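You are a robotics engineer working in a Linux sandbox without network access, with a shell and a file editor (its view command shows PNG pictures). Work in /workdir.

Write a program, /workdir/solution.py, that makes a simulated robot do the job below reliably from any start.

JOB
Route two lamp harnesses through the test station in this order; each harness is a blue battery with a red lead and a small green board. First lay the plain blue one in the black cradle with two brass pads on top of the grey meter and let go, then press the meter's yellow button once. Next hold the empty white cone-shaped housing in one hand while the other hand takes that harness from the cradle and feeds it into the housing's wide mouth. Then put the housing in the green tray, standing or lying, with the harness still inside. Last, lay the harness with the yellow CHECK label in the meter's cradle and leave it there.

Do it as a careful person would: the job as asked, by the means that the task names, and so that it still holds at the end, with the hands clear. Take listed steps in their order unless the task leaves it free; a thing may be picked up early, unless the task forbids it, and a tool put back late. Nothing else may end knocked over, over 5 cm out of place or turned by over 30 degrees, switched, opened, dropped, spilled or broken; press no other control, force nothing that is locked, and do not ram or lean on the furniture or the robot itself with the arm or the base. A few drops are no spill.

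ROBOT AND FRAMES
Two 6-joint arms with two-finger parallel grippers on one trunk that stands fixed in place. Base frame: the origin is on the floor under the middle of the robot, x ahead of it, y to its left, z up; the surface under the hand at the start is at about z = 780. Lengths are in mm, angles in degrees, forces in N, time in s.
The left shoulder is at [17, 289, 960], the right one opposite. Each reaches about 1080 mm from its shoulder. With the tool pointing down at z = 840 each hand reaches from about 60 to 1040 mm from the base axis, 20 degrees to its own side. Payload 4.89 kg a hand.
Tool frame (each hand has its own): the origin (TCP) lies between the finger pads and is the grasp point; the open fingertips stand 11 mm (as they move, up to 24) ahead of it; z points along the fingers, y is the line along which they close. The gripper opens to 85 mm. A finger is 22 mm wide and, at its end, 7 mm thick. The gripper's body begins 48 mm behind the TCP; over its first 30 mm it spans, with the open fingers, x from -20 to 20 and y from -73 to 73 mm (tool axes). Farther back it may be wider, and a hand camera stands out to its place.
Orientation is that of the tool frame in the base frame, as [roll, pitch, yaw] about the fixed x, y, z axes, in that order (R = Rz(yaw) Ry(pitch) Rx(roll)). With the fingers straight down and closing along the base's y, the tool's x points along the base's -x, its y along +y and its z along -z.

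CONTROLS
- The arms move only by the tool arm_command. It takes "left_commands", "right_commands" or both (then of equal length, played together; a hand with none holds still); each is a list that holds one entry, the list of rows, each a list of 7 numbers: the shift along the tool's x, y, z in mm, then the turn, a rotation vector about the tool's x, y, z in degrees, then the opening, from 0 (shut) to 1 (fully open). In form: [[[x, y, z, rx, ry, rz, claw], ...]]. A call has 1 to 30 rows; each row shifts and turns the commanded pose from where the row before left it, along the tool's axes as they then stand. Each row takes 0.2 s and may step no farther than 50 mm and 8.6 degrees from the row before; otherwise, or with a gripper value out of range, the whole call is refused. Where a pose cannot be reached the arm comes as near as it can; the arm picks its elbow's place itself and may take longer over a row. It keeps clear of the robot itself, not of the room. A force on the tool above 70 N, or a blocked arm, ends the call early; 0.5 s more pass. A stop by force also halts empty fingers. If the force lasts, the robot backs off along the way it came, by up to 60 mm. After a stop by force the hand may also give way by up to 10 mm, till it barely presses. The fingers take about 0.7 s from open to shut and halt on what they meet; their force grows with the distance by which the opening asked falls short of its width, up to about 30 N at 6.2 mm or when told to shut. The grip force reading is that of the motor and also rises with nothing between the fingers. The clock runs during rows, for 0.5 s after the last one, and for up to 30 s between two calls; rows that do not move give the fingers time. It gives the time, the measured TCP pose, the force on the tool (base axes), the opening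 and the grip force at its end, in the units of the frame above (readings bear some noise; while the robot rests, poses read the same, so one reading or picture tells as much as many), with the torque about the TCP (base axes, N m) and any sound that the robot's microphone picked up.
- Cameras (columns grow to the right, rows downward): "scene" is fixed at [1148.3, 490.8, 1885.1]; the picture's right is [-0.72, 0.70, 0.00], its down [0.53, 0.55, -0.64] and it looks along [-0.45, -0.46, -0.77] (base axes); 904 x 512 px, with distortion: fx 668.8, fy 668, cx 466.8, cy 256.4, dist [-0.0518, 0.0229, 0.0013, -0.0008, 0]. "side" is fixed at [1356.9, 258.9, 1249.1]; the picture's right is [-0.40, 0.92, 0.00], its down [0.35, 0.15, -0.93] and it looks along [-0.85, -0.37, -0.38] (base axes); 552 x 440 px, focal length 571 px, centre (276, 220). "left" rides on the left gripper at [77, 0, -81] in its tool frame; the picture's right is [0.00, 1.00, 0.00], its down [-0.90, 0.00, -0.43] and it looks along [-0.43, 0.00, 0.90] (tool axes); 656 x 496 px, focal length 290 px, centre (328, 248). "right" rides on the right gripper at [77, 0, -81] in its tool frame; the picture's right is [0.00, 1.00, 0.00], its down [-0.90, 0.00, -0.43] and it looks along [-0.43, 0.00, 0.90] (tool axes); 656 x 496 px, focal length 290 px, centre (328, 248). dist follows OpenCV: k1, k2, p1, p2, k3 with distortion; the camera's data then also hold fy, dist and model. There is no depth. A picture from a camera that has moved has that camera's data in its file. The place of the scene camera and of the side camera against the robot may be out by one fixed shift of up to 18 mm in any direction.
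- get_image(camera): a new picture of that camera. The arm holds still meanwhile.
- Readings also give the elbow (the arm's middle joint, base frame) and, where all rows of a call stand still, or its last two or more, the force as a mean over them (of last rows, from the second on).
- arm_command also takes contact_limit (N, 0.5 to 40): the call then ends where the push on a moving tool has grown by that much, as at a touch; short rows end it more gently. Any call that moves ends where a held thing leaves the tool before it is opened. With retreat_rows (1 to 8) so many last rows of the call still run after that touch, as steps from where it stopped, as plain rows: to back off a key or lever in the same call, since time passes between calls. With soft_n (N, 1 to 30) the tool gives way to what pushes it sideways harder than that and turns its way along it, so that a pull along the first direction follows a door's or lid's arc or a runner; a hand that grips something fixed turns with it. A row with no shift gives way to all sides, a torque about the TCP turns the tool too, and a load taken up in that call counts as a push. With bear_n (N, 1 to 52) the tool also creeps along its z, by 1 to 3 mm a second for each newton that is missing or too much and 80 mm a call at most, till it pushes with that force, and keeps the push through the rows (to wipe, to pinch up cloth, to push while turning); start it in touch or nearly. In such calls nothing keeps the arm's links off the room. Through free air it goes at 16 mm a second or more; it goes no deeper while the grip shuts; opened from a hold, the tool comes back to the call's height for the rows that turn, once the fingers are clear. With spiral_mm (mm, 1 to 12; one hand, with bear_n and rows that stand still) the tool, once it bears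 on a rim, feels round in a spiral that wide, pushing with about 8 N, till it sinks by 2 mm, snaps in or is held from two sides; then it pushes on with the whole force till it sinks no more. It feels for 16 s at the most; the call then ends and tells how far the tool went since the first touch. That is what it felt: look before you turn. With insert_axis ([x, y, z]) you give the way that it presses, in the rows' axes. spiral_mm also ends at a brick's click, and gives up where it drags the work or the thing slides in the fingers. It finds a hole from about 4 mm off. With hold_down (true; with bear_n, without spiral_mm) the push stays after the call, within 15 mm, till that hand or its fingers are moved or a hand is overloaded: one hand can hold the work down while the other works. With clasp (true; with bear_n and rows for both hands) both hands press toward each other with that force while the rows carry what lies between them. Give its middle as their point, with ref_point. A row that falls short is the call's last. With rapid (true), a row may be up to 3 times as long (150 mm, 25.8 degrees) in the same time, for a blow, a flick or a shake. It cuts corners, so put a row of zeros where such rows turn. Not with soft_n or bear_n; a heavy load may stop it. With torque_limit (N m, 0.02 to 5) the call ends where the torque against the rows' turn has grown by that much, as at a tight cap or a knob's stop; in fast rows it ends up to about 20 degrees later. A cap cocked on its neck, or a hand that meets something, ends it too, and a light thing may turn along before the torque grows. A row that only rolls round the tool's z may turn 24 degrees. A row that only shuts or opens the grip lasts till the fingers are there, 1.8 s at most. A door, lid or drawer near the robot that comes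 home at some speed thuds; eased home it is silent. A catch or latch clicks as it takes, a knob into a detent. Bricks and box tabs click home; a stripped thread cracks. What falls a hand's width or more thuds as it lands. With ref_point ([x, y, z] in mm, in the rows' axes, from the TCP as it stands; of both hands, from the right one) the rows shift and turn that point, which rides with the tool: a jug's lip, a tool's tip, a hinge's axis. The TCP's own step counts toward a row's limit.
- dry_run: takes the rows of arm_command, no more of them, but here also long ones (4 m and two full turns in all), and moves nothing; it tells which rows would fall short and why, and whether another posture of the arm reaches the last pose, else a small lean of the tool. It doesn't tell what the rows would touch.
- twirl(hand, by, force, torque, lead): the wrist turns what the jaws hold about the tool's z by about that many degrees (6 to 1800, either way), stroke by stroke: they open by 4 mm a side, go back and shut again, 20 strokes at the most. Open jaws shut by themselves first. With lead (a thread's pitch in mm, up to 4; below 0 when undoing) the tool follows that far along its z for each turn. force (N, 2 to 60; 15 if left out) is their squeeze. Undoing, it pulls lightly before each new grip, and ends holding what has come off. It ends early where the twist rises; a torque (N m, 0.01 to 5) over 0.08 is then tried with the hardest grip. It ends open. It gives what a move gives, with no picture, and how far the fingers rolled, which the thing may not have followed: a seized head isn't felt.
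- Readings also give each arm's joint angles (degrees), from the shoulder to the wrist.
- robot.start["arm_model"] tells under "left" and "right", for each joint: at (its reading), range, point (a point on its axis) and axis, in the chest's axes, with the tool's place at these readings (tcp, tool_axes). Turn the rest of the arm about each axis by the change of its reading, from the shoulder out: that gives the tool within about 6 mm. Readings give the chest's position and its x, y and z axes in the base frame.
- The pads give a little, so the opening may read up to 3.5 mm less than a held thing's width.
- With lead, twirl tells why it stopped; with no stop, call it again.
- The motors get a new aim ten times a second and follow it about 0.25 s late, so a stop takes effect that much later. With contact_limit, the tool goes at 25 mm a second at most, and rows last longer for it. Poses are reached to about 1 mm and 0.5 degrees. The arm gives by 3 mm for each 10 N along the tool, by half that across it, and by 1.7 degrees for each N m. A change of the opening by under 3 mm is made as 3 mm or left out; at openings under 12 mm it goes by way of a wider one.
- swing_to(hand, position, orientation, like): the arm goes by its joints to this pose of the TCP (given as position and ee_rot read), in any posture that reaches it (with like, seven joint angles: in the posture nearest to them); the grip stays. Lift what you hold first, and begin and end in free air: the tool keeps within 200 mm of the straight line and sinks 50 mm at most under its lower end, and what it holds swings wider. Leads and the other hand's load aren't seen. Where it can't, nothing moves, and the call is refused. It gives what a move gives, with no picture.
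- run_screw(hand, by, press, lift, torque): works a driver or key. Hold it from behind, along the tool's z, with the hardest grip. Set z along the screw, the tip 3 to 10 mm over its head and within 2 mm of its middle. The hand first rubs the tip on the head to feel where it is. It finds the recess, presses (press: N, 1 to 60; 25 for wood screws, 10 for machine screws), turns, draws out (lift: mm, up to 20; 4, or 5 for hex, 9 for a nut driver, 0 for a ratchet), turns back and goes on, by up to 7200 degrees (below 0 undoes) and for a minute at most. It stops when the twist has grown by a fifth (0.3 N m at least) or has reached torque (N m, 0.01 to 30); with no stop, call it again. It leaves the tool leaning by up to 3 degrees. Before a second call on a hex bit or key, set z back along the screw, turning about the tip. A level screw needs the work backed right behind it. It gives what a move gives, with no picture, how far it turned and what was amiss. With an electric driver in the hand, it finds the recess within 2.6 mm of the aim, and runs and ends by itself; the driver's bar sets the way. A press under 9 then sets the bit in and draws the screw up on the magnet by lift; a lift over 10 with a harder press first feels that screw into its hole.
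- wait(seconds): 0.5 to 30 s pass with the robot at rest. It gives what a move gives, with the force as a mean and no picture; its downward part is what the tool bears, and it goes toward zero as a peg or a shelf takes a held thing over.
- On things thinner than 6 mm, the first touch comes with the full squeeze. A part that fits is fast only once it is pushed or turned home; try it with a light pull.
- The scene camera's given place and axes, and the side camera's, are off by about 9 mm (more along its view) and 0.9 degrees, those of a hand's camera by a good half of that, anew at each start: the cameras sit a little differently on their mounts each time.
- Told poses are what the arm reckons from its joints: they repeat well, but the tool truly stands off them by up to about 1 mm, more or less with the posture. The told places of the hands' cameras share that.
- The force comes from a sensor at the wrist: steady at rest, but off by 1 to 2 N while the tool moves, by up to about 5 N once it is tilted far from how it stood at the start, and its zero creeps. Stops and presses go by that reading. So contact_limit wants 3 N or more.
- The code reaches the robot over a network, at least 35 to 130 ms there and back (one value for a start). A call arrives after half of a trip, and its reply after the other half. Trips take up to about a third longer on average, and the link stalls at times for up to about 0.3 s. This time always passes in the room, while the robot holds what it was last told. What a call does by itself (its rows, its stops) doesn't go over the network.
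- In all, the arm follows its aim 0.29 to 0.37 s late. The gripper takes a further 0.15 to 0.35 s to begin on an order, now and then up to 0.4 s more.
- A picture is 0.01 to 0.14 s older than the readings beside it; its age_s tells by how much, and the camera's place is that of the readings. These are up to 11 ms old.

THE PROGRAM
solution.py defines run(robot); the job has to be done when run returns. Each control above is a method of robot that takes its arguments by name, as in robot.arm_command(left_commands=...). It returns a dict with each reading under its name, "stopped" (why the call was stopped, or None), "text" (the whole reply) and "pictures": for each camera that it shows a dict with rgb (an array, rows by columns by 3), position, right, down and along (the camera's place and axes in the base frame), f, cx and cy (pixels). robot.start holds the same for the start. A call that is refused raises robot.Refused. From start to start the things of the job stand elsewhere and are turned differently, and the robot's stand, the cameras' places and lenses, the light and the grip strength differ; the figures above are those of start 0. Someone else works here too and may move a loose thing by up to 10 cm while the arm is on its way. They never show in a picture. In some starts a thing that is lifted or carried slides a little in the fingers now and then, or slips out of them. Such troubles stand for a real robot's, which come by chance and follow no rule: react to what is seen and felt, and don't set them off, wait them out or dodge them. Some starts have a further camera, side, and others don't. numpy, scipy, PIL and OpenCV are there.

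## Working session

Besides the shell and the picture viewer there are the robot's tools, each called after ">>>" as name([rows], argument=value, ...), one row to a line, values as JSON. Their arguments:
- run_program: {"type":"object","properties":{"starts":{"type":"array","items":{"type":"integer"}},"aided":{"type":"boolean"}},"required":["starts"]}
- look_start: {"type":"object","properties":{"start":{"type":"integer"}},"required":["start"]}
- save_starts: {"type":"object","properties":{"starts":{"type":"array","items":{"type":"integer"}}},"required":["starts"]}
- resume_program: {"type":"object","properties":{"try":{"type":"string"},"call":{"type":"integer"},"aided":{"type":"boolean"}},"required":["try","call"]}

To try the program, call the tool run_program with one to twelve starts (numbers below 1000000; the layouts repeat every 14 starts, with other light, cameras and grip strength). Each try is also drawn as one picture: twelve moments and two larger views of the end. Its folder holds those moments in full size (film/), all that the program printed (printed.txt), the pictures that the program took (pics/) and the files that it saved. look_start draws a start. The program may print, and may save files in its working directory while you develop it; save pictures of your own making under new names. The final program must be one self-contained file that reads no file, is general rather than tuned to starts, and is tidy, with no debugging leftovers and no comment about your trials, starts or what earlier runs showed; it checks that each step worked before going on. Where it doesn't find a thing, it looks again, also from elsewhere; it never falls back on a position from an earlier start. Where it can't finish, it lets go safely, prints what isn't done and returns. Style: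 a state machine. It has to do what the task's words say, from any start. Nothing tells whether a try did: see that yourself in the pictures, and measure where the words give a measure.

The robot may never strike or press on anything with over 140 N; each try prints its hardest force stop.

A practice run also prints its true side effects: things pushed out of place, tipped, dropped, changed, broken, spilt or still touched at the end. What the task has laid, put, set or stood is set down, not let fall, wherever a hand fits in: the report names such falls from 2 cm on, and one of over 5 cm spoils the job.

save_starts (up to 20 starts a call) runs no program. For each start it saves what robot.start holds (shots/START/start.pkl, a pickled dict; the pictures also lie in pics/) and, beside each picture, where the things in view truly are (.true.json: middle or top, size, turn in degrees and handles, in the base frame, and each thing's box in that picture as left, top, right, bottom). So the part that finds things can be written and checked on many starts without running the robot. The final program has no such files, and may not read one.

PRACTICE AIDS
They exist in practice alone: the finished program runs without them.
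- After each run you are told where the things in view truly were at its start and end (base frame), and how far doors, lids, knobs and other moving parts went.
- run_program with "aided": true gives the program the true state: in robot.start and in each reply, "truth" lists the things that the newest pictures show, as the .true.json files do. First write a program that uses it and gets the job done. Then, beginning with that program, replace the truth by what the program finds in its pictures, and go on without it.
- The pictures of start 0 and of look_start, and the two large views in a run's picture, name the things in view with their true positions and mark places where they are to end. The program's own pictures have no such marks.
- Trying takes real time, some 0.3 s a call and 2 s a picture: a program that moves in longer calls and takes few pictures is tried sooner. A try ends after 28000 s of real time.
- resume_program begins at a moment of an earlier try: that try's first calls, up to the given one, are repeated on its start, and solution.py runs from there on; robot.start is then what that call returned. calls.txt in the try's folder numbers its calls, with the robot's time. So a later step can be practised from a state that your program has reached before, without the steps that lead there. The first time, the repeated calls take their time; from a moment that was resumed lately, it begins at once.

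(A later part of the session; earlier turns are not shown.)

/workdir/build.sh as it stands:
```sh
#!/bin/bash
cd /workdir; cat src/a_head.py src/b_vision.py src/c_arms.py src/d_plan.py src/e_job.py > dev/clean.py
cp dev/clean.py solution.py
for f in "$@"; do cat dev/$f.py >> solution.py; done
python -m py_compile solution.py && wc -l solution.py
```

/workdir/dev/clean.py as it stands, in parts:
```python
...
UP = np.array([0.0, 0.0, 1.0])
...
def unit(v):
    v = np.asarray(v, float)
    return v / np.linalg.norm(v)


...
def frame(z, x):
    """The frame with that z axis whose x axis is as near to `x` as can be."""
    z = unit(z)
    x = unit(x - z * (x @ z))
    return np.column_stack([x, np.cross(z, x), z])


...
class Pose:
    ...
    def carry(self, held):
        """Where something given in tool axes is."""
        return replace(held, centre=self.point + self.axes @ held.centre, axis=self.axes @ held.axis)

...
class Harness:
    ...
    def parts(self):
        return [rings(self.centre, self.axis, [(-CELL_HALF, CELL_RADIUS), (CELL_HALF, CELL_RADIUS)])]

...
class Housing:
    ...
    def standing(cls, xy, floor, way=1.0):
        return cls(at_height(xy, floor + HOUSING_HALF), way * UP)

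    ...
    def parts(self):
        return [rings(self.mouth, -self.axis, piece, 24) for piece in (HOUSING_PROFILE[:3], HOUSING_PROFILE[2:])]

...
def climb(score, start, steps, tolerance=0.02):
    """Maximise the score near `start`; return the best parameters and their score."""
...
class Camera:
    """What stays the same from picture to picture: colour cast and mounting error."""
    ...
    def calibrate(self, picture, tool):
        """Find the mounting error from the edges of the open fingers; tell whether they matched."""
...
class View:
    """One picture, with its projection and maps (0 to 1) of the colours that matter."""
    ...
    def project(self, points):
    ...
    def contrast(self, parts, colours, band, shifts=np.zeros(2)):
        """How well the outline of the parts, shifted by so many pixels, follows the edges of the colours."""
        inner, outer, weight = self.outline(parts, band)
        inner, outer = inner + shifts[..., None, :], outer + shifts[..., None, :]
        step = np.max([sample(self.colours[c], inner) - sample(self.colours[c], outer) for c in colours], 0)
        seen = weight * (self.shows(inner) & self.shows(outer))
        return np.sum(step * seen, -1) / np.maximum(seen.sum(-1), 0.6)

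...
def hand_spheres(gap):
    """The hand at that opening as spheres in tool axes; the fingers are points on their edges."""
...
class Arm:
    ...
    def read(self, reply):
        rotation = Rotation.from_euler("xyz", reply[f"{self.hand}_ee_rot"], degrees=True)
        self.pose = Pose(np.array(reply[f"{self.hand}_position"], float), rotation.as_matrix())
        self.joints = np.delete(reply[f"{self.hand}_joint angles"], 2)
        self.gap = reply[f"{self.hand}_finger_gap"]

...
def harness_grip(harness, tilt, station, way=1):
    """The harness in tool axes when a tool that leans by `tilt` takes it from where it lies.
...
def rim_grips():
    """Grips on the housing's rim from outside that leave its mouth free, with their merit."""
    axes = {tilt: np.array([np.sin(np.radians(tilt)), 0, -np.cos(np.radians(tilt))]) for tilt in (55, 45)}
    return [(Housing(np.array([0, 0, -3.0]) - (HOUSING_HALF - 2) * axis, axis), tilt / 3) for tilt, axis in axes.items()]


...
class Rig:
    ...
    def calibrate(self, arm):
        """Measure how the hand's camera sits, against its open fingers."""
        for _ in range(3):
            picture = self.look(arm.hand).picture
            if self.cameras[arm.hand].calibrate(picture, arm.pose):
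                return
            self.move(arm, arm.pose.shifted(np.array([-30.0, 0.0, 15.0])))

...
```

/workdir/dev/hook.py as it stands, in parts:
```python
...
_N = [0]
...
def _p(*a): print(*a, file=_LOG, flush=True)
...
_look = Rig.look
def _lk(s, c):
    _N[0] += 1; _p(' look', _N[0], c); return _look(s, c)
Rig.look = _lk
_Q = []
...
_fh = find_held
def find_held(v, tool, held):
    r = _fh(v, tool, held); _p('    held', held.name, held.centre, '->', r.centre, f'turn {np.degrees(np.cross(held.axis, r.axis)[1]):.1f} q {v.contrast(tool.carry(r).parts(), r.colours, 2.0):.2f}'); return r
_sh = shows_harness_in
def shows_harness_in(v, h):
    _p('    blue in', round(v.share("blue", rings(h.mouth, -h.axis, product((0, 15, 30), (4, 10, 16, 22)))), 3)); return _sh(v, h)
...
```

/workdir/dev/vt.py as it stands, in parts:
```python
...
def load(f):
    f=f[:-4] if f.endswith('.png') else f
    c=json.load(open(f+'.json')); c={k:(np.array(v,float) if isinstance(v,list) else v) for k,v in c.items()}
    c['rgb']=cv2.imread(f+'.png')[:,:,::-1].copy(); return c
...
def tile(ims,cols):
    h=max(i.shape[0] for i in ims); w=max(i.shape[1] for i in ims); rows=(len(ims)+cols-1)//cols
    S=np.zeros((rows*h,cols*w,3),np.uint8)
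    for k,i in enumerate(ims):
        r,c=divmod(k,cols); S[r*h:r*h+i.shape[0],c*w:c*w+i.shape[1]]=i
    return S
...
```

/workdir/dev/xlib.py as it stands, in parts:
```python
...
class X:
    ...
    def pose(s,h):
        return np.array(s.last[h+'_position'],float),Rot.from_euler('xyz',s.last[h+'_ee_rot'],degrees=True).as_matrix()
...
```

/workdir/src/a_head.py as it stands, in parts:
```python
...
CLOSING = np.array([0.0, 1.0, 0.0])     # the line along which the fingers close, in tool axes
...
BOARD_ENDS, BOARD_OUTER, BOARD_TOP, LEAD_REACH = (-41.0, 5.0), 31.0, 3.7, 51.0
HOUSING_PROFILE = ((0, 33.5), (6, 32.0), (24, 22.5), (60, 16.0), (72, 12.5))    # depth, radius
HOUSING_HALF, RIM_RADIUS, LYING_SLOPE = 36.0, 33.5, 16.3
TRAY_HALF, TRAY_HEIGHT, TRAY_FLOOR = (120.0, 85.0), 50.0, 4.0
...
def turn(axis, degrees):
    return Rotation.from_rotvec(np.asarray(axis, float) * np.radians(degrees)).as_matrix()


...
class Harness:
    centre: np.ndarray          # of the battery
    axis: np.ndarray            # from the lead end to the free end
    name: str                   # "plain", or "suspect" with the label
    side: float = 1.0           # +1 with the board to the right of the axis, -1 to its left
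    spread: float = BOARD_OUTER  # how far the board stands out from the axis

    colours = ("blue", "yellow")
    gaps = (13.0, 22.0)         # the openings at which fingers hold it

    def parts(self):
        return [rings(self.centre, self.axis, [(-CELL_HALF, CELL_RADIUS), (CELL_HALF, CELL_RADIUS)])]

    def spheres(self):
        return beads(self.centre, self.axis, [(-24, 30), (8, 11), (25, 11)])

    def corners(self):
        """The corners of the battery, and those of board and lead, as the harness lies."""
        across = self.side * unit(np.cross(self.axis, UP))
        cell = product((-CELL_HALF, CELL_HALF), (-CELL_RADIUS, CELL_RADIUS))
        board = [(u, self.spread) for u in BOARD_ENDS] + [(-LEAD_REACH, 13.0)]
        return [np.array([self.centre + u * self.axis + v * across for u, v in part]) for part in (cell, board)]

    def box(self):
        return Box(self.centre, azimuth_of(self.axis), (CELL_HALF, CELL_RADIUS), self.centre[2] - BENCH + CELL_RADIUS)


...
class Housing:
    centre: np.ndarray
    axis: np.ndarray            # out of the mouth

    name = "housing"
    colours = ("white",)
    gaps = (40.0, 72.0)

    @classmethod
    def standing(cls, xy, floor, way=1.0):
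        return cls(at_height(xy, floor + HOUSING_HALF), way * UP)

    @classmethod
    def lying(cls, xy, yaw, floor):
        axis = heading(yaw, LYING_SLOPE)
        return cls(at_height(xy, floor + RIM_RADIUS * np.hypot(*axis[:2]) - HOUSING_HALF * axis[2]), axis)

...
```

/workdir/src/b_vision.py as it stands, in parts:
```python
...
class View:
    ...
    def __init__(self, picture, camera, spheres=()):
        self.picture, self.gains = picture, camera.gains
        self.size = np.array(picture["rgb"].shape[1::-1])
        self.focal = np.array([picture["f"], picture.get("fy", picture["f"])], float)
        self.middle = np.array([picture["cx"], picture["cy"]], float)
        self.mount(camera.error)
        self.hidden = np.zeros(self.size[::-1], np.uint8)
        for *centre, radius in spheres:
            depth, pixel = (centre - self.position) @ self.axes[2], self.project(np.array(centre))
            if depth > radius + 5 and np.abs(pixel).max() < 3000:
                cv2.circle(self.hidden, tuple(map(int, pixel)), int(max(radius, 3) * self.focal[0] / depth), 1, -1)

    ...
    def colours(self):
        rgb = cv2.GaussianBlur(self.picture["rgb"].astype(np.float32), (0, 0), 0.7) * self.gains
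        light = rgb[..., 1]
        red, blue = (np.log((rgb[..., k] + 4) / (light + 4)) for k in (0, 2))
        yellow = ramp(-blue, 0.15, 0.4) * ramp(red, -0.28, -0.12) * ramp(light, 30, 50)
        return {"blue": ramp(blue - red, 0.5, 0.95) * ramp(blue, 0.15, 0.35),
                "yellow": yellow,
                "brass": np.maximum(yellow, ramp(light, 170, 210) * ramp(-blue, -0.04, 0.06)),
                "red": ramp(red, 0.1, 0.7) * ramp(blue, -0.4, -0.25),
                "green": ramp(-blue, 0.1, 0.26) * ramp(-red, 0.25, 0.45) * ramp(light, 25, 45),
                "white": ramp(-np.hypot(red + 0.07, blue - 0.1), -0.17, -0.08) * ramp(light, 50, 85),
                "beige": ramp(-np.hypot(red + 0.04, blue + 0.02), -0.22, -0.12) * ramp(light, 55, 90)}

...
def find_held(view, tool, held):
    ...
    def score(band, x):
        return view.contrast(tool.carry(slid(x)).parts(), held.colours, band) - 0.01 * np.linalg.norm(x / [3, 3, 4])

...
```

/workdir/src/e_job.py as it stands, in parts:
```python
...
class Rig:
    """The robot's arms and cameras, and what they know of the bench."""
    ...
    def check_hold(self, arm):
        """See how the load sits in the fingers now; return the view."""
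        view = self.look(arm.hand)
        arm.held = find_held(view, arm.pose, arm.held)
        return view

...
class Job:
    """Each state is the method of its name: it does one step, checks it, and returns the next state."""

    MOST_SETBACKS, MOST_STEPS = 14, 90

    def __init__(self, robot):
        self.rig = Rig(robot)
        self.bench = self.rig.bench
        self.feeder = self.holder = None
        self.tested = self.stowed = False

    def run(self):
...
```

```bash
cd /workdir; ls runs/009_start2 runs/009_start2/pics | head -50 | tr '\n' ' '; f=$(find runs/009_start2 -name log.txt); awk '/^RECOVER/{c++} c<3' $f | cut -c1-250
```

```text
runs/009_start2: calls.txt film film.png log.txt pics printed.txt solution.py  runs/009_start2/pics: 000_left.json 000_left.png 000_right.json 000_right.png 000_scene.json 000_scene.png 000_side.json 000_side.png 001_scene.json 001_scene.png 003_left.json 003_left.png 005_left.json 005_left.png 007_right.json 007_right.png 008_right.json 008_right.png 012_right.json 012_right.png 020_right.json 020_right.png 033_right.json 033_right.png 044_right.json 044_right.png 047_right.json 047_right.png 063_left.json 063_left.png 078_right.json 078_right.png 088_left.json 088_left.png 089_right.json 089_right.png 094_left.json 094_left.png 095_right.json 095_right.png SURVEY
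 look 1 scene
    meter 0.81 [1020.2  -10.1] -0.5 b[947.8 -53.5]; tester 0.43 --; tray 0.96 [539.1 -21.4] 130; housing 0.77 [827.6 -64.3 816. ] az0 el90; plain 0.80 [755.7 114.1 789. ] az-0 el0 s1 w31; suspect 0.80 [755.5 233.1 789. ] az-1 el0 s1 w31
 look 2 left
  cal True [-2.3  8.2 -4.4 -0.   0.   0.2]
 look 3 left
    meter 0.65 --; tester 0.66 [1006.7  246.1] 90; tray 1.00 [519.6 -42.9] 130; housing 0.42 --; plain 0.73 [739.3  98.4 789. ] az3 el0 s1 w30; suspect 0.73 [740.5 217.6 789. ] az1 el0 s1 w37
 look 4 right
  cal True [-5.  -4.9 -0.8  0.4  0.1  0.1]
 look 5 right
    meter 0.00 --; tester 0.49 --; tray 0.73 [516.4 -40. ] 132; housing 0.88 [807.5 -79.9 816. ] az0 el90; plain 0.74 [735.5  98.2 789. ] az2 el0 s1 w31; suspect 0.74 --
  at right [948.1 -85.8 944.4] az60 q [  6.  59.  39. 117.  66. 131.]
 look 6 right
    meter 0.93 [1006.3  -18.5] -0.3 b[933.1 -64.1]; tester 0.24 --; housing 0.36 --
PICK_PLAIN
  at right [738.4  98.  875.5] az2 q [  34.   50.   79.  170.  112. -156.]
 look 7 right
    tray 0.00 --; housing 0.86 [812.2 -78.3 816. ] az0 el90; plain 0.92 [739.6  99.9 789. ] az0 el0 s1 w30; suspect 0.97 --
  grip right 32.0 32.3
  feel right {'contact_limit': 6.0} at [742.1 100.4 817.6] goal [742.6  99.9 817.6] F [-2.5 -0.5  1.2] None [] 41.4
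  feel right {'contact_limit': 3.0} at [741.8 100.2 804.3] goal [742.6  99.9 797.6] F [-2.1  0.1  2.2] stopped in row 12 (right hand): the force on the tool change [] 44.5
  grip right 0 18.2
LAY_PLAIN
  at right [1007.7  -16.7  931.3] az50 q [  9.  71.  27. 135.  62. 149.]
 look 8 right
    held plain [-13.    0.    9.9] -> [-13.    0.    9.9] turn 0.0 q 0.07
    tray 0.00 --; housing 0.33 --; suspect 0.00 --
  feel right {'contact_limit': 6.0} at [1007.5  -17.1  873.7] goal [1007.8  -16.8  873.2] F [-0.5  2.2 -0.3] None [] 65.0
  feel right {'contact_limit': 3.0} at [1007.7  -16.9  860.6] goal [1007.8  -16.8  853.2] F [-0.8  1.8  1.2] stopped in row 12 (right hand): the force on the tool change [] 67.9
  grip right 27.0 27.4
 look 9 right
    plain 1.00 [1006.3  -18.7  845. ] az49 el0 s1 w29
PRESS
  at right [931.3 -68.6 940.6] az60 q [  7.  56.  49. 127.  62. 132.]
 look 10 right
    meter 0.71 [1006.2  -18.4] -0.1 b[933.4 -63.6]; plain 0.99 [1006.   -18.4  845. ] az48 el0 s1 w29
  grip right 0 0.0
  feel right {'contact_limit': 6.0} at [931.  -68.4 870.1] goal [931.  -67.7 870.3] F [0.3 1.7 0.7] None [] 85.5
  feel right {'contact_limit': 8.0} at [930.9 -67.6 861.5] goal [931.  -67.7 858.3] F [-0.8  2.3  6.7] None ['heard: click'] 88.3
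TAKE_HOUSING
  at left [813.1 -80.1 917.9] az-60 q [ 16.  52.  74. 172.  55. 151.]
 look 11 left
    tray 0.00 --; housing 1.00 [813.6 -78.7 816. ] az0 el90; plain 0.91 [1009.   -20.5  845. ] az47 el0 s1 w28; suspect 0.00 --
  feel left {'contact_limit': 4.0} at [815.  -81.1 847.9] goal [814.8 -80.9 848.3] F [-0.3 -2.8  4.1] None [] 108.8
  grip left 0 62.7
PICK_TESTED
  at right [991.5 -40.9 935.1] az47 q [  8.  65.  39. 142.  64. 150.]
 look 12 right
    tray 0.00 --; plain 0.99 [1006.3  -18.6  845. ] az49 el0 s1 w29; suspect 0.00 --
  grip right 27.0 27.0
  feel right {'contact_limit': 6.0} at [989.5 -39.8 876.1] goal [988.7 -39.1 877.3] F [-0.7  1.8  0.5] None [] 131.1
  feel right {'contact_limit': 3.0} at [988.8 -38.6 861.3] goal [988.7 -39.1 857.3] F [-0.6  3.   1.5] stopped in row 13 (right hand): the force on the tool change [] 134.5
  grip right 0 18.2
FEED
 look 13 left
    held housing [-28.7   0.   15.7] -> [-26.3   0.   24. ] turn 10.6 q 0.54
 look 14 right
    held plain [ 7.1  0.  30.7] -> [ 7.1  0.  30.7] turn 0.0 q 0.10
  at left [660.4  38.2 886.5] az-80 q [  8.  33. 104. 154.  48. 115.]
  at right [686.2 -73.2 958. ] az100 q [  4.  31.  87. 112.  45. -99.]
 look 15 left
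    held housing [-26.3   0.   24. ] -> [-27.8   0.   31.3] turn 14.9 q 0.49
 look 16 right
    held plain [ 7.1  0.  30.7] -> [ 7.1  0.  30.7] turn 0.0 q 0.00
  feel right {'contact_limit': 3.0} at [664.8  48.6 951.7] goal [667.6  33.9 894.6] F [ 1.9  0.8 -0.7] stopped in row 3 (right hand): the force on the tool changed [] 155.9
!! Setback('the harness does not go into the housing')
RECOVER
FEED
 look 17 left
    held housing [-27.8   0.   31.3] -> [-28.5   0.   31.2] turn 0.2 q 0.48
 look 18 right
    held plain [ 7.1  0.  30.7] -> [ 7.1  0.  30.7] turn 0.0 q 0.04
  at left [662.1  30.6 892.3] az-80 q [ 13.  31.  96. 140.  64. 116.]
  at right [686.6 -74.2 958. ] az100 q [  4.  31.  87. 112.  45. -99.]
 look 19 left
    held housing [-28.5   0.   31.2] -> [-37.1   0.   34.2] turn -33.2 q 0.57
 look 20 right
    held plain [ 7.1  0.  30.7] -> [ 7.1  0.  30.7] turn 0.0 q 0.00
  feel right {'contact_limit': 3.0} at [678.1 -24.7 917.9] goal [672.4   6.8 873.4] F [ 1.2  5.7 -3.7] stopped in row 5 (right hand): the force on the tool changed [] 173.0
!! Setback('the harness does not go into the housing')
RECOVER
FEED
 look 21 left
    held housing [-37.1   0.   34.2] -> [-45.5   0.   23.4] turn 3.4 q 0.46
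 look 22 right
    held plain [ 7.1  0.  30.7] -> [ 7.1  0.  30.7] turn 0.0 q 0.00
  at left [659.8  38.  902.5] az-80 q [  4.  37. 108. 168.  32. 117.]
  at right [685.4 -73.6 958.1] az100 q [  4.  31.  87. 111.  45. -99.]
 look 23 left
    held housing [-45.5   0.   23.4] -> [-32.    0.   22.9] turn 7.0 q 0.49
 look 24 right
    held plain [ 7.1  0.  30.7] -> [ 7.1  0.  30.7] turn 0.0 q 0.00
  feel right {'contact_limit': 3.0} at [668.3  27.  929.2] goal [668.9  23.8 911.8] F [ 1.2  3.2 -1.3] stopped in row 24 (right hand): the force on the tool change [] 191.4
  grip right 25 25.1
 look 25 left
    held housing [-32.    0.   22.9] -> [-32.    0.   22.9] turn 0.0 q -0.11
    blue in 0.0
!! Setback('the harness is not in the housing')
```

```bash
cd /workdir; cat > dev/ov.py <<'E'
import sys,time,pickle; sys.path.insert(0,'dev')
import vt
exec(open('dev/clean.py').read())
def toolof(c):
    A=np.array([c['right'],c['down'],c['along']]); T=np.array([[0,1,0],unit([-.903,0,-.43]),unit([-.43,0,.903])]); R=A.T@T
    R=frame(R[:,2],R[:,0]); return Pose(c['position']-R@[77,0,-81],R)
def viewof(run,f,gap):
    hand=f.split('_')[1]; s=vt.load(f'{run}/pics/000_{hand}'); C=Camera(s); C.calibrate(s,toolof(s))
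    c=vt.load(f'{run}/pics/{f}'); t=toolof(c); h=hand_spheres(gap)
    return View(c,C,np.c_[t.point+h[:,:3]@t.axes.T,h[:,3]]),t
def draw(v,parts=(),mask=True):
    im=v.picture['rgb'][:,:,::-1].copy()
    if mask: im[v.hidden>0]=im[v.hidden>0]*.7+np.array([60,0,60])
    for p in parts: cv2.polylines(im,[(cv2.convexHull(v.project(p).astype(np.float32))*16-8).astype(np.int32)],True,(0,0,255),1,cv2.LINE_AA,4)
    return im
E
python - <<'E'
exec(open('dev/ov.py').read())
H=Harness(UP,UP,'plain'); ims=[]
for f,held,gap in(('033_right',harness_grip(H,45,12),18),('089_right',harness_grip(H,45,-18),18),('088_left',rim_grips()[0][0],62),('094_left',rim_grips()[0][0],62),('095_right',harness_grip(H,45,-18),18)):
    v,t=viewof('runs/009_start2',f,gap); ims.append(draw(v,t.carry(held).parts()))
cv2.imwrite('v/s.png',vt.tile(ims,3))
E
```

```text
(no output)
```

View /workdir/v/s.png

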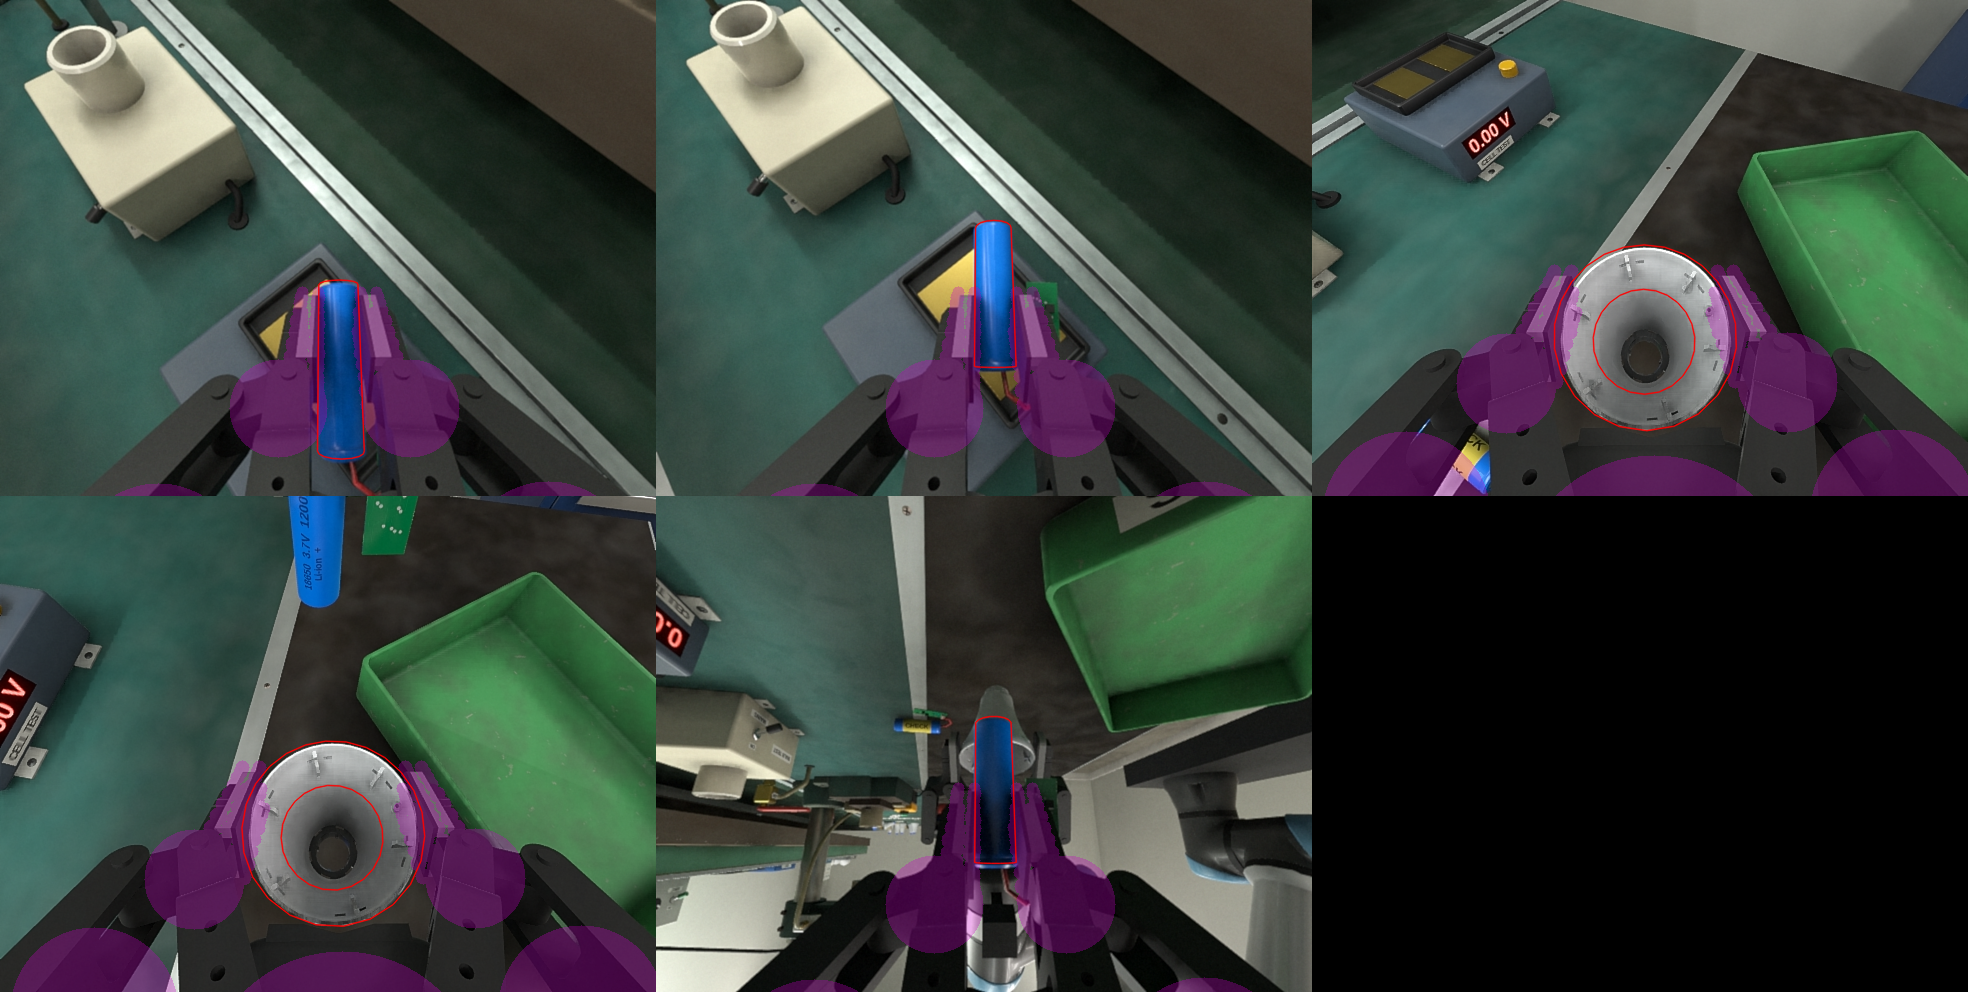

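```bash
cd /workdir; python - <<'E'
exec(open('dev/ov.py').read())
ims=[]
v,t=viewof('runs/009_start2','063_left',85); h=Housing.standing((813.6,-78.7),0)
im=draw(v,h.parts(),False); c=v.project(h.mouth).astype(int); ims.append(cv2.resize(im[c[1]-80:c[1]+80,c[0]-80:c[0]+80],None,fx=4,fy=4,interpolation=cv2.INTER_CUBIC))
for f,gap in (('063_left',85),('088_left',62),('094_left',62)):
    v,t=viewof('runs/009_start2',f,gap); v.hidden[:]=0
    m=h.mouth if gap==85 else t.carry(rim_grips()[0][0]).mouth; ax=UP if gap==85 else t.carry(rim_grips()[0][0]).axis
    def P(x): 
        a=np.linspace(0,6.283,48); return [m+np.outer(np.cos(a)*x[2]+x[0],np.cross(t.axes[:,1],ax))+np.outer(np.sin(a)*x[3]+x[1],t.axes[:,1])]
    x=[0,0,32,32]
    for b in(5,2,1): x,q=climb(lambda x:v.contrast(P(x),['white'],b),x,[1]*4)
    print(f,x,q,np.linalg.norm(m-v.position))
    if gap<85:
        im=draw(v,P(x),False); c=v.project(m).astype(int); ims.append(cv2.resize(im[c[1]-107:c[1]+107,c[0]-107:c[0]+107],None,fx=3,fy=3,interpolation=cv2.INTER_CUBIC))
cv2.imwrite('v/s.png',vt.tile(ims,3))
E
```

```text
063_left [-0.   1.1 33.9 34.1] 0.975157868117094 181.04051370236147
088_left [ 0.3  0.1 33.2 31.3] 0.7318435264751315 110.88232526925391
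094_left [ 0.4  0.2 33.2 31.3] 0.7844882551968719 110.88284988133294
```

View /workdir/v/s.png

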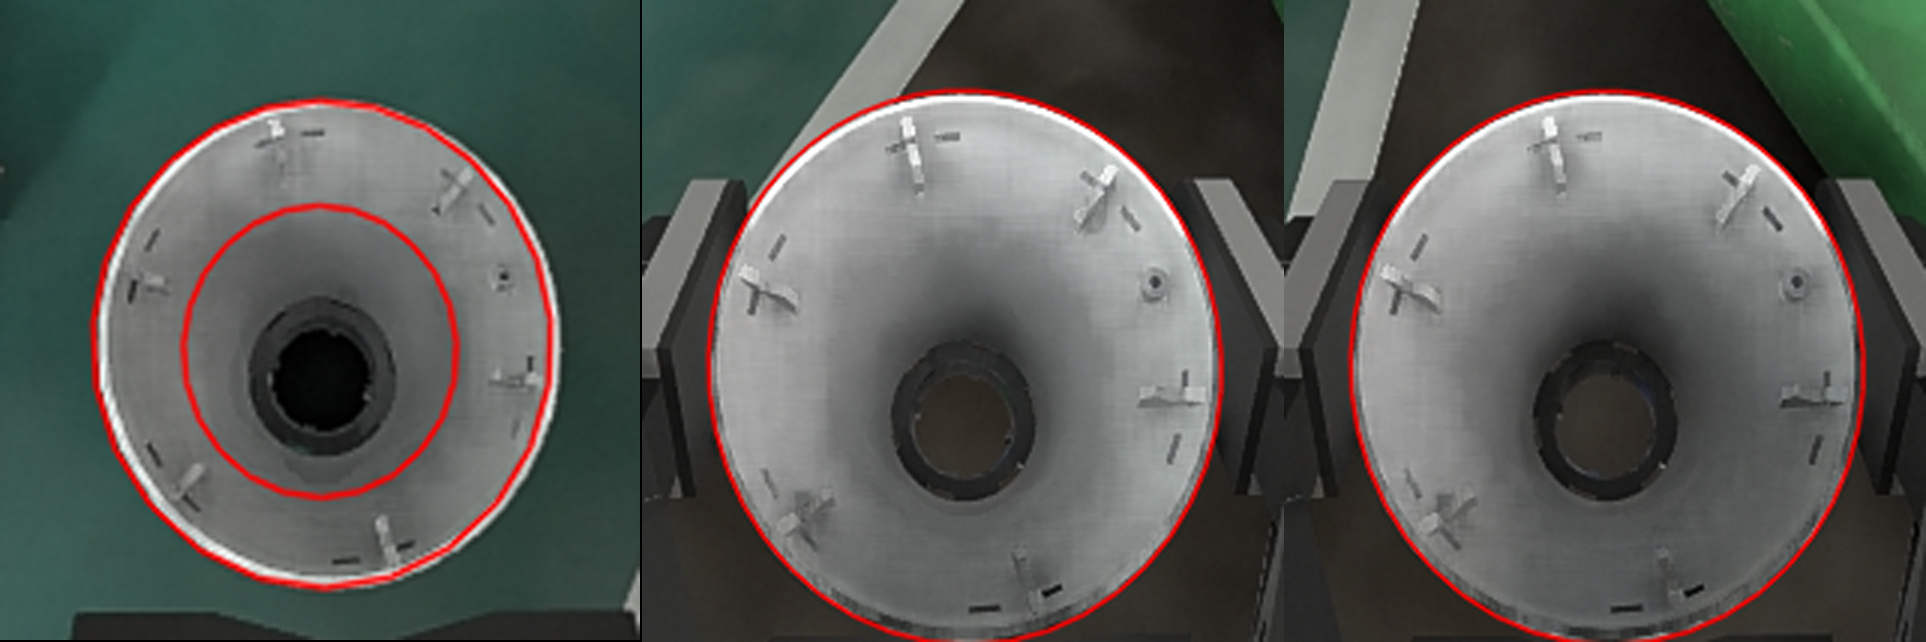

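```bash
cd /workdir; python - <<'E'
s=open('src/b_vision.py').read()
a=s.index('def find_held'); b=s.index('def shows_harness_in')
s=s[:a]+'''def find_held(view, tool, held, gap):
    """How a held thing sits now (in tool axes), if it has slid or turned between the fingers."""
    view = View(view.picture, view.camera)      # its outline runs right along the fingers
    squeeze = np.array([1, gap / np.ptp(np.vstack(held.parts())[:, 1]), 1])

    def slid(x):
        spin = turn(CLOSING, x[2] * held.shows_tilt)
        return replace(held, centre=spin @ held.centre + [x[0], 0, x[1]], axis=spin @ held.axis)

    def score(band, x):
        parts = [tool.point + (part * squeeze) @ tool.axes.T for part in slid(x).parts()]
        return view.contrast(parts, held.colours, band) - 0.015 * np.linalg.norm(x / [3, 3, 4])

    grid = np.array(list(product(range(-15, 16, 5), range(-15, 16, 5), range(-30, 31, 10))), float)
    slide = max(grid, key=partial(score, 6.0))
    for band in (5.0, 2.0):
        slide, quality = climb(partial(score, band), slide, np.array([0.6, 0.6, 1.0]) * band, 0.05)
    return slid(slide) if quality > max(0.35, score(2.0, np.zeros(3)) + 0.04) else held


'''+s[b:]
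s=s.replace("self.picture, self.gains = picture, camera.gains","self.picture, self.camera = picture, camera").replace("0.7) * self.gains","0.7) * self.camera.gains")
open('src/b_vision.py','w').write(s)
s=open('src/a_head.py').read()
s=s.replace('''    gaps = (13.0, 22.0)         # the openings at which fingers hold it
''','''    gaps = (13.0, 22.0)         # the openings at which fingers hold it
    shows_tilt = True           # to the camera of the hand that holds it
''').replace('''    gaps = (40.0, 72.0)
''','''    gaps = (40.0, 72.0)
    shows_tilt = False
''').replace('((0, 33.5), (6, 32.0)','((0, 33.8), (6, 32.0)').replace('36.0, 33.5, 16.3','36.0, 33.8, 16.3')
open('src/a_head.py','w').write(s)
s=open('src/e_job.py').read()
s=s.replace("find_held(view, arm.pose, arm.held)","find_held(view, arm.pose, arm.held, arm.gap)")
open('src/e_job.py','w').write(s)
s=open('dev/hook.py').read()
s=s.replace("def find_held(v, tool, held):\n    r = _fh(v, tool, held);","def find_held(v, tool, held, gap):\n    r = _fh(v, tool, held, gap);").replace("q {v.contrast(tool.carry(r).parts(), r.colours, 2.0):.2f}","gap {gap}")
s=s.replace("""    _N[0] += 1; _p(' look', _N[0], c); return _look(s, c)
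""","""    _p(' look', _N[0] + 1, c); return _look(s, c)
class _Spy:
    def __init__(s, r, rig): s._r, s._rig = r, rig
    def __getattr__(s, k): return getattr(s._r, k)
    def arm_command(s, **k): _N[0] += 1; return s._r.arm_command(**k)
    def get_image(s, **k):
        _N[0] += 1; r = s._r.get_image(**k)
        for t in r.get('truth', []):
            n = {'battery': 'plain', 'suspect battery': 'suspect', 'empty housing': 'housing'}.get(t['name'])
            for a in s._rig.arms:
                if n and a.held and a.held.name == n: _p('      TRUE in hand', n, a.pose.axes.T @ (np.array(t['centre']) - a.pose.point), t.get('yaw'), t.get('tilt'))
            if n == 'plain' and s._rig.filled: _p('      TRUE plain', t['centre'], t.get('tilt'))
        return r
_ri = Rig.__init__
def _init(s, r): _ri(s, r); s.robot = _Spy(r, s)
Rig.__init__ = _init
""")
open('dev/hook.py','w').write(s)
E
./build.sh hook; python - <<'E'
exec(open('/workdir/dev/ov.py').read())
H=Harness(UP,UP,'plain'); ims=[]
for f,held,gap in(('033_right',harness_grip(H,45,12),18.2),('089_right',harness_grip(H,45,-18),18.2),('088_left',rim_grips()[0][0],62.7),('094_left',rim_grips()[0][0],62.7),('095_right',harness_grip(H,45,-18),18.2)):
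    v,t=viewof('runs/009_start2',f,gap)
    for d,a in (((0,0,0),0),((5,0,-4),0),((-4,0,7),15*held.shows_tilt)):
        h=replace(held,centre=held.centre+d,axis=turn(CLOSING,a)@held.axis); t0=time.time(); r=find_held(v,t,h,gap); print(f,r.centre-held.centre,np.degrees(np.cross(held.axis,r.axis)[1]).round(1),round(time.time()-t0,1))
E
```

```text
1516 solution.py
033_right [-0.2  0.  -1.4] -3.1 0.1
033_right [ 5.  0. -4.] 0.0 0.1
033_right [-0.5  0.  -2.5] 12.3 0.1
089_right [ 2.3  0.  -4.1] -4.0 0.1
089_right [ 7.5  0.  -8.2] -5.8 0.1
089_right [-0.5  0.  -1.2] 10.7 0.1
088_left [0. 0. 0.] 0.0 0.2
088_left [-0.4  0.   0.1] 0.0 0.2
088_left [-0.4  0.   0.1] 0.0 0.2
094_left [-0.5  0.   0.2] 0.0 0.2
094_left [-0.6  0.   0.2] 0.0 0.2
094_left [-0.7  0.   0.3] 0.0 0.2
095_right [0. 0. 0.] 0.0 0.1
095_right [ 1.2  0.  -2.5] -3.3 0.1
095_right [-0.3  0.  -2.9] 7.9 0.1
```

```bash
cd /workdir; sed -i 's/    for band in (5.0, 2.0):\n        slide/XX/' src/b_vision.py; python - <<'E'
s=open('src/b_vision.py').read()
s=s.replace("for band in (5.0, 2.0):\n        slide","for band in (5.0, 1.5):\n        slide").replace("score(2.0, np.zeros(3)) + 0.04","score(1.5, np.zeros(3)) + 0.1").replace("- 0.015 * np.linalg.norm(x / [3, 3, 4])","- 0.01 * np.linalg.norm(x / [3, 3, 4])")
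open('src/b_vision.py','w').write(s)
s=open('src/e_job.py').read()
s=s.replace("MOST_SETBACKS, MOST_STEPS = 14, 90","MOST_SETBACKS, MOST_STEPS = 5, 90")
open('src/e_job.py','w').write(s)
E
./build.sh hook
```

```text
1516 solution.py
```

>>> run_program(starts=[2,1,8], aided=true)

```text
start 2: the program ran to its end; ended at 386 s after 237 calls; force stops 0; side effects: none; picture: runs/010_start2/film.png
truly, at the start (base frame, mm): battery middle [738.0, 100.0, 789.0], turned -90.0 degrees; meter cradle top [1005.0, -20.0, 836.0], turned -90.0 degrees; yellow test button middle [932.0, -65.0, 835.0], slid to -0.0 (shut 0.0, open 4.0); empty housing middle [811.0, -79.0, 816.0], turned -180.0 degrees; green pass tray top [518.0, -40.0, 784.0], turned 41.0 degrees; suspect battery middle [738.0, 220.0, 789.0], turned -90.0 degrees; driver board middle [718.0, 191.0, 782.0], turned to -0.0 degrees (shut 0.0, open 170.0); green pass tray middle [518.0, -40.0, 805.0], turned 41.0 degrees; driver board middle [720.0, 77.0, 782.0], turned to -0.0 degrees (shut 0.0, open 170.0)
truly, at the end (base frame, mm): battery middle [503.0, 236.0, 817.0], turned 165.0 degrees; meter cradle top [1005.0, -20.0, 836.0], turned -90.0 degrees; yellow test button middle [932.0, -65.0, 835.0], slid to -0.0 (shut 0.0, open 4.0); empty housing middle [499.0, 243.0, 816.0], turned 150.0 degrees; green pass tray top [518.0, -40.0, 784.0], turned 41.0 degrees; suspect battery middle [738.0, 220.0, 789.0], turned -90.0 degrees; battery lead middle [495.0, 229.0, 863.0], turned to 13.0 degrees (shut 0.0, open 110.0); battery lead middle [502.0, 227.0, 861.0], turned to -8.7 degrees (shut 0.0, open 110.0); driver board middle [493.0, 241.0, 838.0], turned to -7.3 degrees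 (shut 0.0, open 170.0); battery lead middle [693.0, 212.0, 787.0], turned to 0.0 degrees (shut 0.0, open 110.0); battery lead middle [691.0, 202.0, 786.0], turned to -0.0 degrees (shut 0.0, open 110.0); battery lead middle [701.0, 216.0, 789.0], turned to 0.0 degrees (shut 0.0, open 110.0); driver board middle [718.0, 191.0, 782.0], turned to -0.0 degrees (shut 0.0, open 170.0); tester mains switch middle [923.0, 210.0, 812.0], turned to -24.0 degrees (shut -24.0, open 24.0); green pass tray middle [518.0, -40.0, 805.0], turned 41.0 degrees
truly, parts that move: yellow test button slides from 0 (shut) to 4 (open) mm: -0 at the start, -0 to 4 on the way, -0 at the end; driver board turns from 0 (shut) to 170 (open) degrees: -0 at the start, -0 to -0 on the way, -0 at the end; driver board turns from 0 (shut) to 170 (open) degrees: -0 at the start, -0 to -0 on the way, -0 at the end; tester mains switch turns from -24 (shut) to 24 (open) degrees: -24 at the start, -24 to -24 on the way, -24 at the end; battery lead turns from 0 (shut) to 110 (open) degrees: -0 at the start, -0 to -0 on the way, -0 at the end; battery lead turns from 0 (shut) to 110 (open) degrees: 0.2 at the start, 0.2 to 0.2 on the way, 0.2 at the end; battery lead turns from 0 (shut) to 110 (open) degrees: -0 at the start, -0 to -0 on the way, -0 at the end; battery lead turns from 0 (shut) to 110 (open) degrees: -0 at the start, -0 to -0 on the way, -0 at the end
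FEED: the harness is not in the housing
RECOVER: the plain is nowhere to be seen
RECOVER: the plain is nowhere to be seen
RECOVER: the plain is nowhere to be seen
RECOVER: the plain is nowhere to be seen
RECOVER: the plain is nowhere to be seen
Not done: feeding it into the housing, putting the housing in the tray, laying the CHECK harness in the cradle

start 1: the program ran to its end; ended at 349 s after 225 calls; force stops 0; side effects: none; picture: runs/010_start1/film.png
truly, at the start (base frame, mm): battery middle [738.0, 100.0, 789.0], turned -90.0 degrees; meter cradle top [1005.0, -20.0, 836.0], turned -90.0 degrees; yellow test button middle [932.0, -65.0, 835.0], slid to -0.0 (shut 0.0, open 4.0); empty housing middle [685.0, 31.0, 816.0], turned -144.0 degrees; green pass tray top [446.0, -196.0, 784.0], turned -13.0 degrees; suspect battery middle [738.0, 220.0, 789.0], turned -90.0 degrees; green pass tray middle [446.0, -196.0, 805.0], turned -13.0 degrees; driver board middle [718.0, 191.0, 782.0], turned to -0.0 degrees (shut 0.0, open 170.0); driver board middle [720.0, 77.0, 782.0], turned to -0.0 degrees (shut 0.0, open 170.0); tester mains switch middle [923.0, 210.0, 812.0], turned to -24.0 degrees (shut -24.0, open 24.0)
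truly, at the end (base frame, mm): battery middle [541.0, 243.0, 819.0], turned -158.0 degrees; meter cradle top [1005.0, -20.0, 836.0], turned -90.0 degrees; yellow test button middle [932.0, -65.0, 835.0], slid to -0.0 (shut 0.0, open 4.0); empty housing middle [540.0, 243.0, 816.0], turned -139.0 degrees; green pass tray top [446.0, -196.0, 784.0], turned -13.0 degrees; suspect battery middle [738.0, 220.0, 789.0], turned -90.0 degrees; battery lead middle [533.0, 241.0, 863.0], turned to -5.3 degrees (shut 0.0, open 110.0); battery lead middle [525.0, 238.0, 864.0], turned to -7.5 degrees (shut 0.0, open 110.0); driver board middle [524.0, 242.0, 837.0], turned to -20.4 degrees (shut 0.0, open 170.0); battery lead middle [693.0, 212.0, 787.0], turned to 0.0 degrees (shut 0.0, open 110.0); battery lead middle [691.0, 202.0, 786.0], turned to -0.0 degrees (shut 0.0, open 110.0); battery lead middle [701.0, 216.0, 789.0], turned to 0.0 degrees (shut 0.0, open 110.0); driver board middle [718.0, 191.0, 782.0], turned to -0.0 degrees (shut 0.0, open 170.0); tester mains switch middle [923.0, 210.0, 812.0], turned to -24.0 degrees (shut -24.0, open 24.0)
truly, parts that move: yellow test button slides from 0 (shut) to 4 (open) mm: -0 at the start, -0 to 4 on the way, -0 at the end; driver board turns from 0 (shut) to 170 (open) degrees: -0 at the start, -0 to -0 on the way, -0 at the end; driver board turns from 0 (shut) to 170 (open) degrees: -0 at the start, -0 to -0 on the way, -0 at the end; tester mains switch turns from -24 (shut) to 24 (open) degrees: -24 at the start, -24 to -24 on the way, -24 at the end; battery lead turns from 0 (shut) to 110 (open) degrees: -0 at the start, -0 to -0 on the way, -0 at the end; battery lead turns from 0 (shut) to 110 (open) degrees: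 -0 at the start, -0 to -0 on the way, -0 at the end; battery lead turns from 0 (shut) to 110 (open) degrees: -0 at the start, -0 to -0 on the way, -0 at the end; battery lead turns from 0 (shut) to 110 (open) degrees: 0.2 at the start, 0.2 to 0.2 on the way, 0.2 at the end
FEED: the harness is not in the housing
RECOVER: the plain is nowhere to be seen
RECOVER: the plain is nowhere to be seen
RECOVER: the plain is nowhere to be seen
RECOVER: the plain is nowhere to be seen
RECOVER: the plain is nowhere to be seen
Not done: feeding it into the housing, putting the housing in the tray, laying the CHECK harness in the cradle

start 8: the program ran to its end; ended at 338 s after 190 calls; force stops 0; side effects: spare housing broken; picture: runs/010_start8/film.png
truly, at the start (base frame, mm): battery middle [738.0, 100.0, 789.0], turned -90.0 degrees; meter cradle top [1005.0, -20.0, 836.0], turned -90.0 degrees; yellow test button middle [932.0, -65.0, 835.0], slid to -0.0 (shut 0.0, open 4.0); empty housing middle [969.0, -158.0, 816.0], turned 72.0 degrees; green pass tray top [504.0, -63.0, 784.0], turned 25.0 degrees; suspect battery middle [738.0, 220.0, 789.0], turned -90.0 degrees; driver board middle [718.0, 191.0, 782.0], turned to -0.0 degrees (shut 0.0, open 170.0); driver board middle [720.0, 77.0, 782.0], turned to -0.0 degrees (shut 0.0, open 170.0); green pass tray middle [504.0, -63.0, 805.0], turned 25.0 degrees; tester mains switch middle [923.0, 210.0, 812.0], turned to -24.0 degrees (shut -24.0, open 24.0)
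truly, at the end (base frame, mm): battery middle [699.0, -75.0, 820.0], turned -27.0 degrees; meter cradle top [1005.0, -20.0, 836.0], turned -90.0 degrees; yellow test button middle [932.0, -65.0, 835.0], slid to -0.0 (shut 0.0, open 4.0); empty housing middle [701.0, -83.0, 816.0], turned 122.0 degrees; green pass tray top [504.0, -63.0, 784.0], turned 25.0 degrees; suspect battery middle [738.0, 220.0, 789.0], turned -90.0 degrees; battery lead middle [704.0, -67.0, 863.0], turned to -9.0 degrees (shut 0.0, open 110.0); battery lead middle [710.0, -70.0, 863.0], turned to 23.0 degrees (shut 0.0, open 110.0); driver board middle [708.0, -83.0, 837.0], turned to -2.4 degrees (shut 0.0, open 170.0); green pass tray middle [504.0, -63.0, 805.0], turned 25.0 degrees; driver board middle [718.0, 191.0, 782.0], turned to -0.0 degrees (shut 0.0, open 170.0); battery lead middle [693.0, 212.0, 787.0], turned to 0.0 degrees (shut 0.0, open 110.0); tester mains switch middle [923.0, 210.0, 812.0], turned to -24.0 degrees (shut -24.0, open 24.0)
truly, parts that move: yellow test button slides from 0 (shut) to 4 (open) mm: -0 at the start, -0 to 3.8 on the way, -0 at the end; driver board turns from 0 (shut) to 170 (open) degrees: -0 at the start, -0 to -0 on the way, -0 at the end; driver board turns from 0 (shut) to 170 (open) degrees: -0 at the start, -0 to -0 on the way, -0 at the end; tester mains switch turns from -24 (shut) to 24 (open) degrees: -24 at the start, -24 to -24 on the way, -24 at the end; battery lead turns from 0 (shut) to 110 (open) degrees: 0.2 at the start, 0.2 to 0.2 on the way, 0.2 at the end; battery lead turns from 0 (shut) to 110 (open) degrees: -0 at the start, -0 to -0 on the way, -0 at the end; battery lead turns from 0 (shut) to 110 (open) degrees: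 0.2 at the start, 0.2 to 1.4 on the way, 1.4 at the end; battery lead turns from 0 (shut) to 110 (open) degrees: -0 at the start, -0 to -0 on the way, -0 at the end
LAY_PLAIN: no way for the left arm
PICK_TESTED: something is in the way of the fingers at the plain
PICK_TESTED: something is in the way of the fingers at the plain
FEED: the harness is not in the housing
RECOVER: the plain is nowhere to be seen
RECOVER: the plain is nowhere to be seen
Not done: feeding it into the housing, putting the housing in the tray, laying the CHECK harness in the cradle
```

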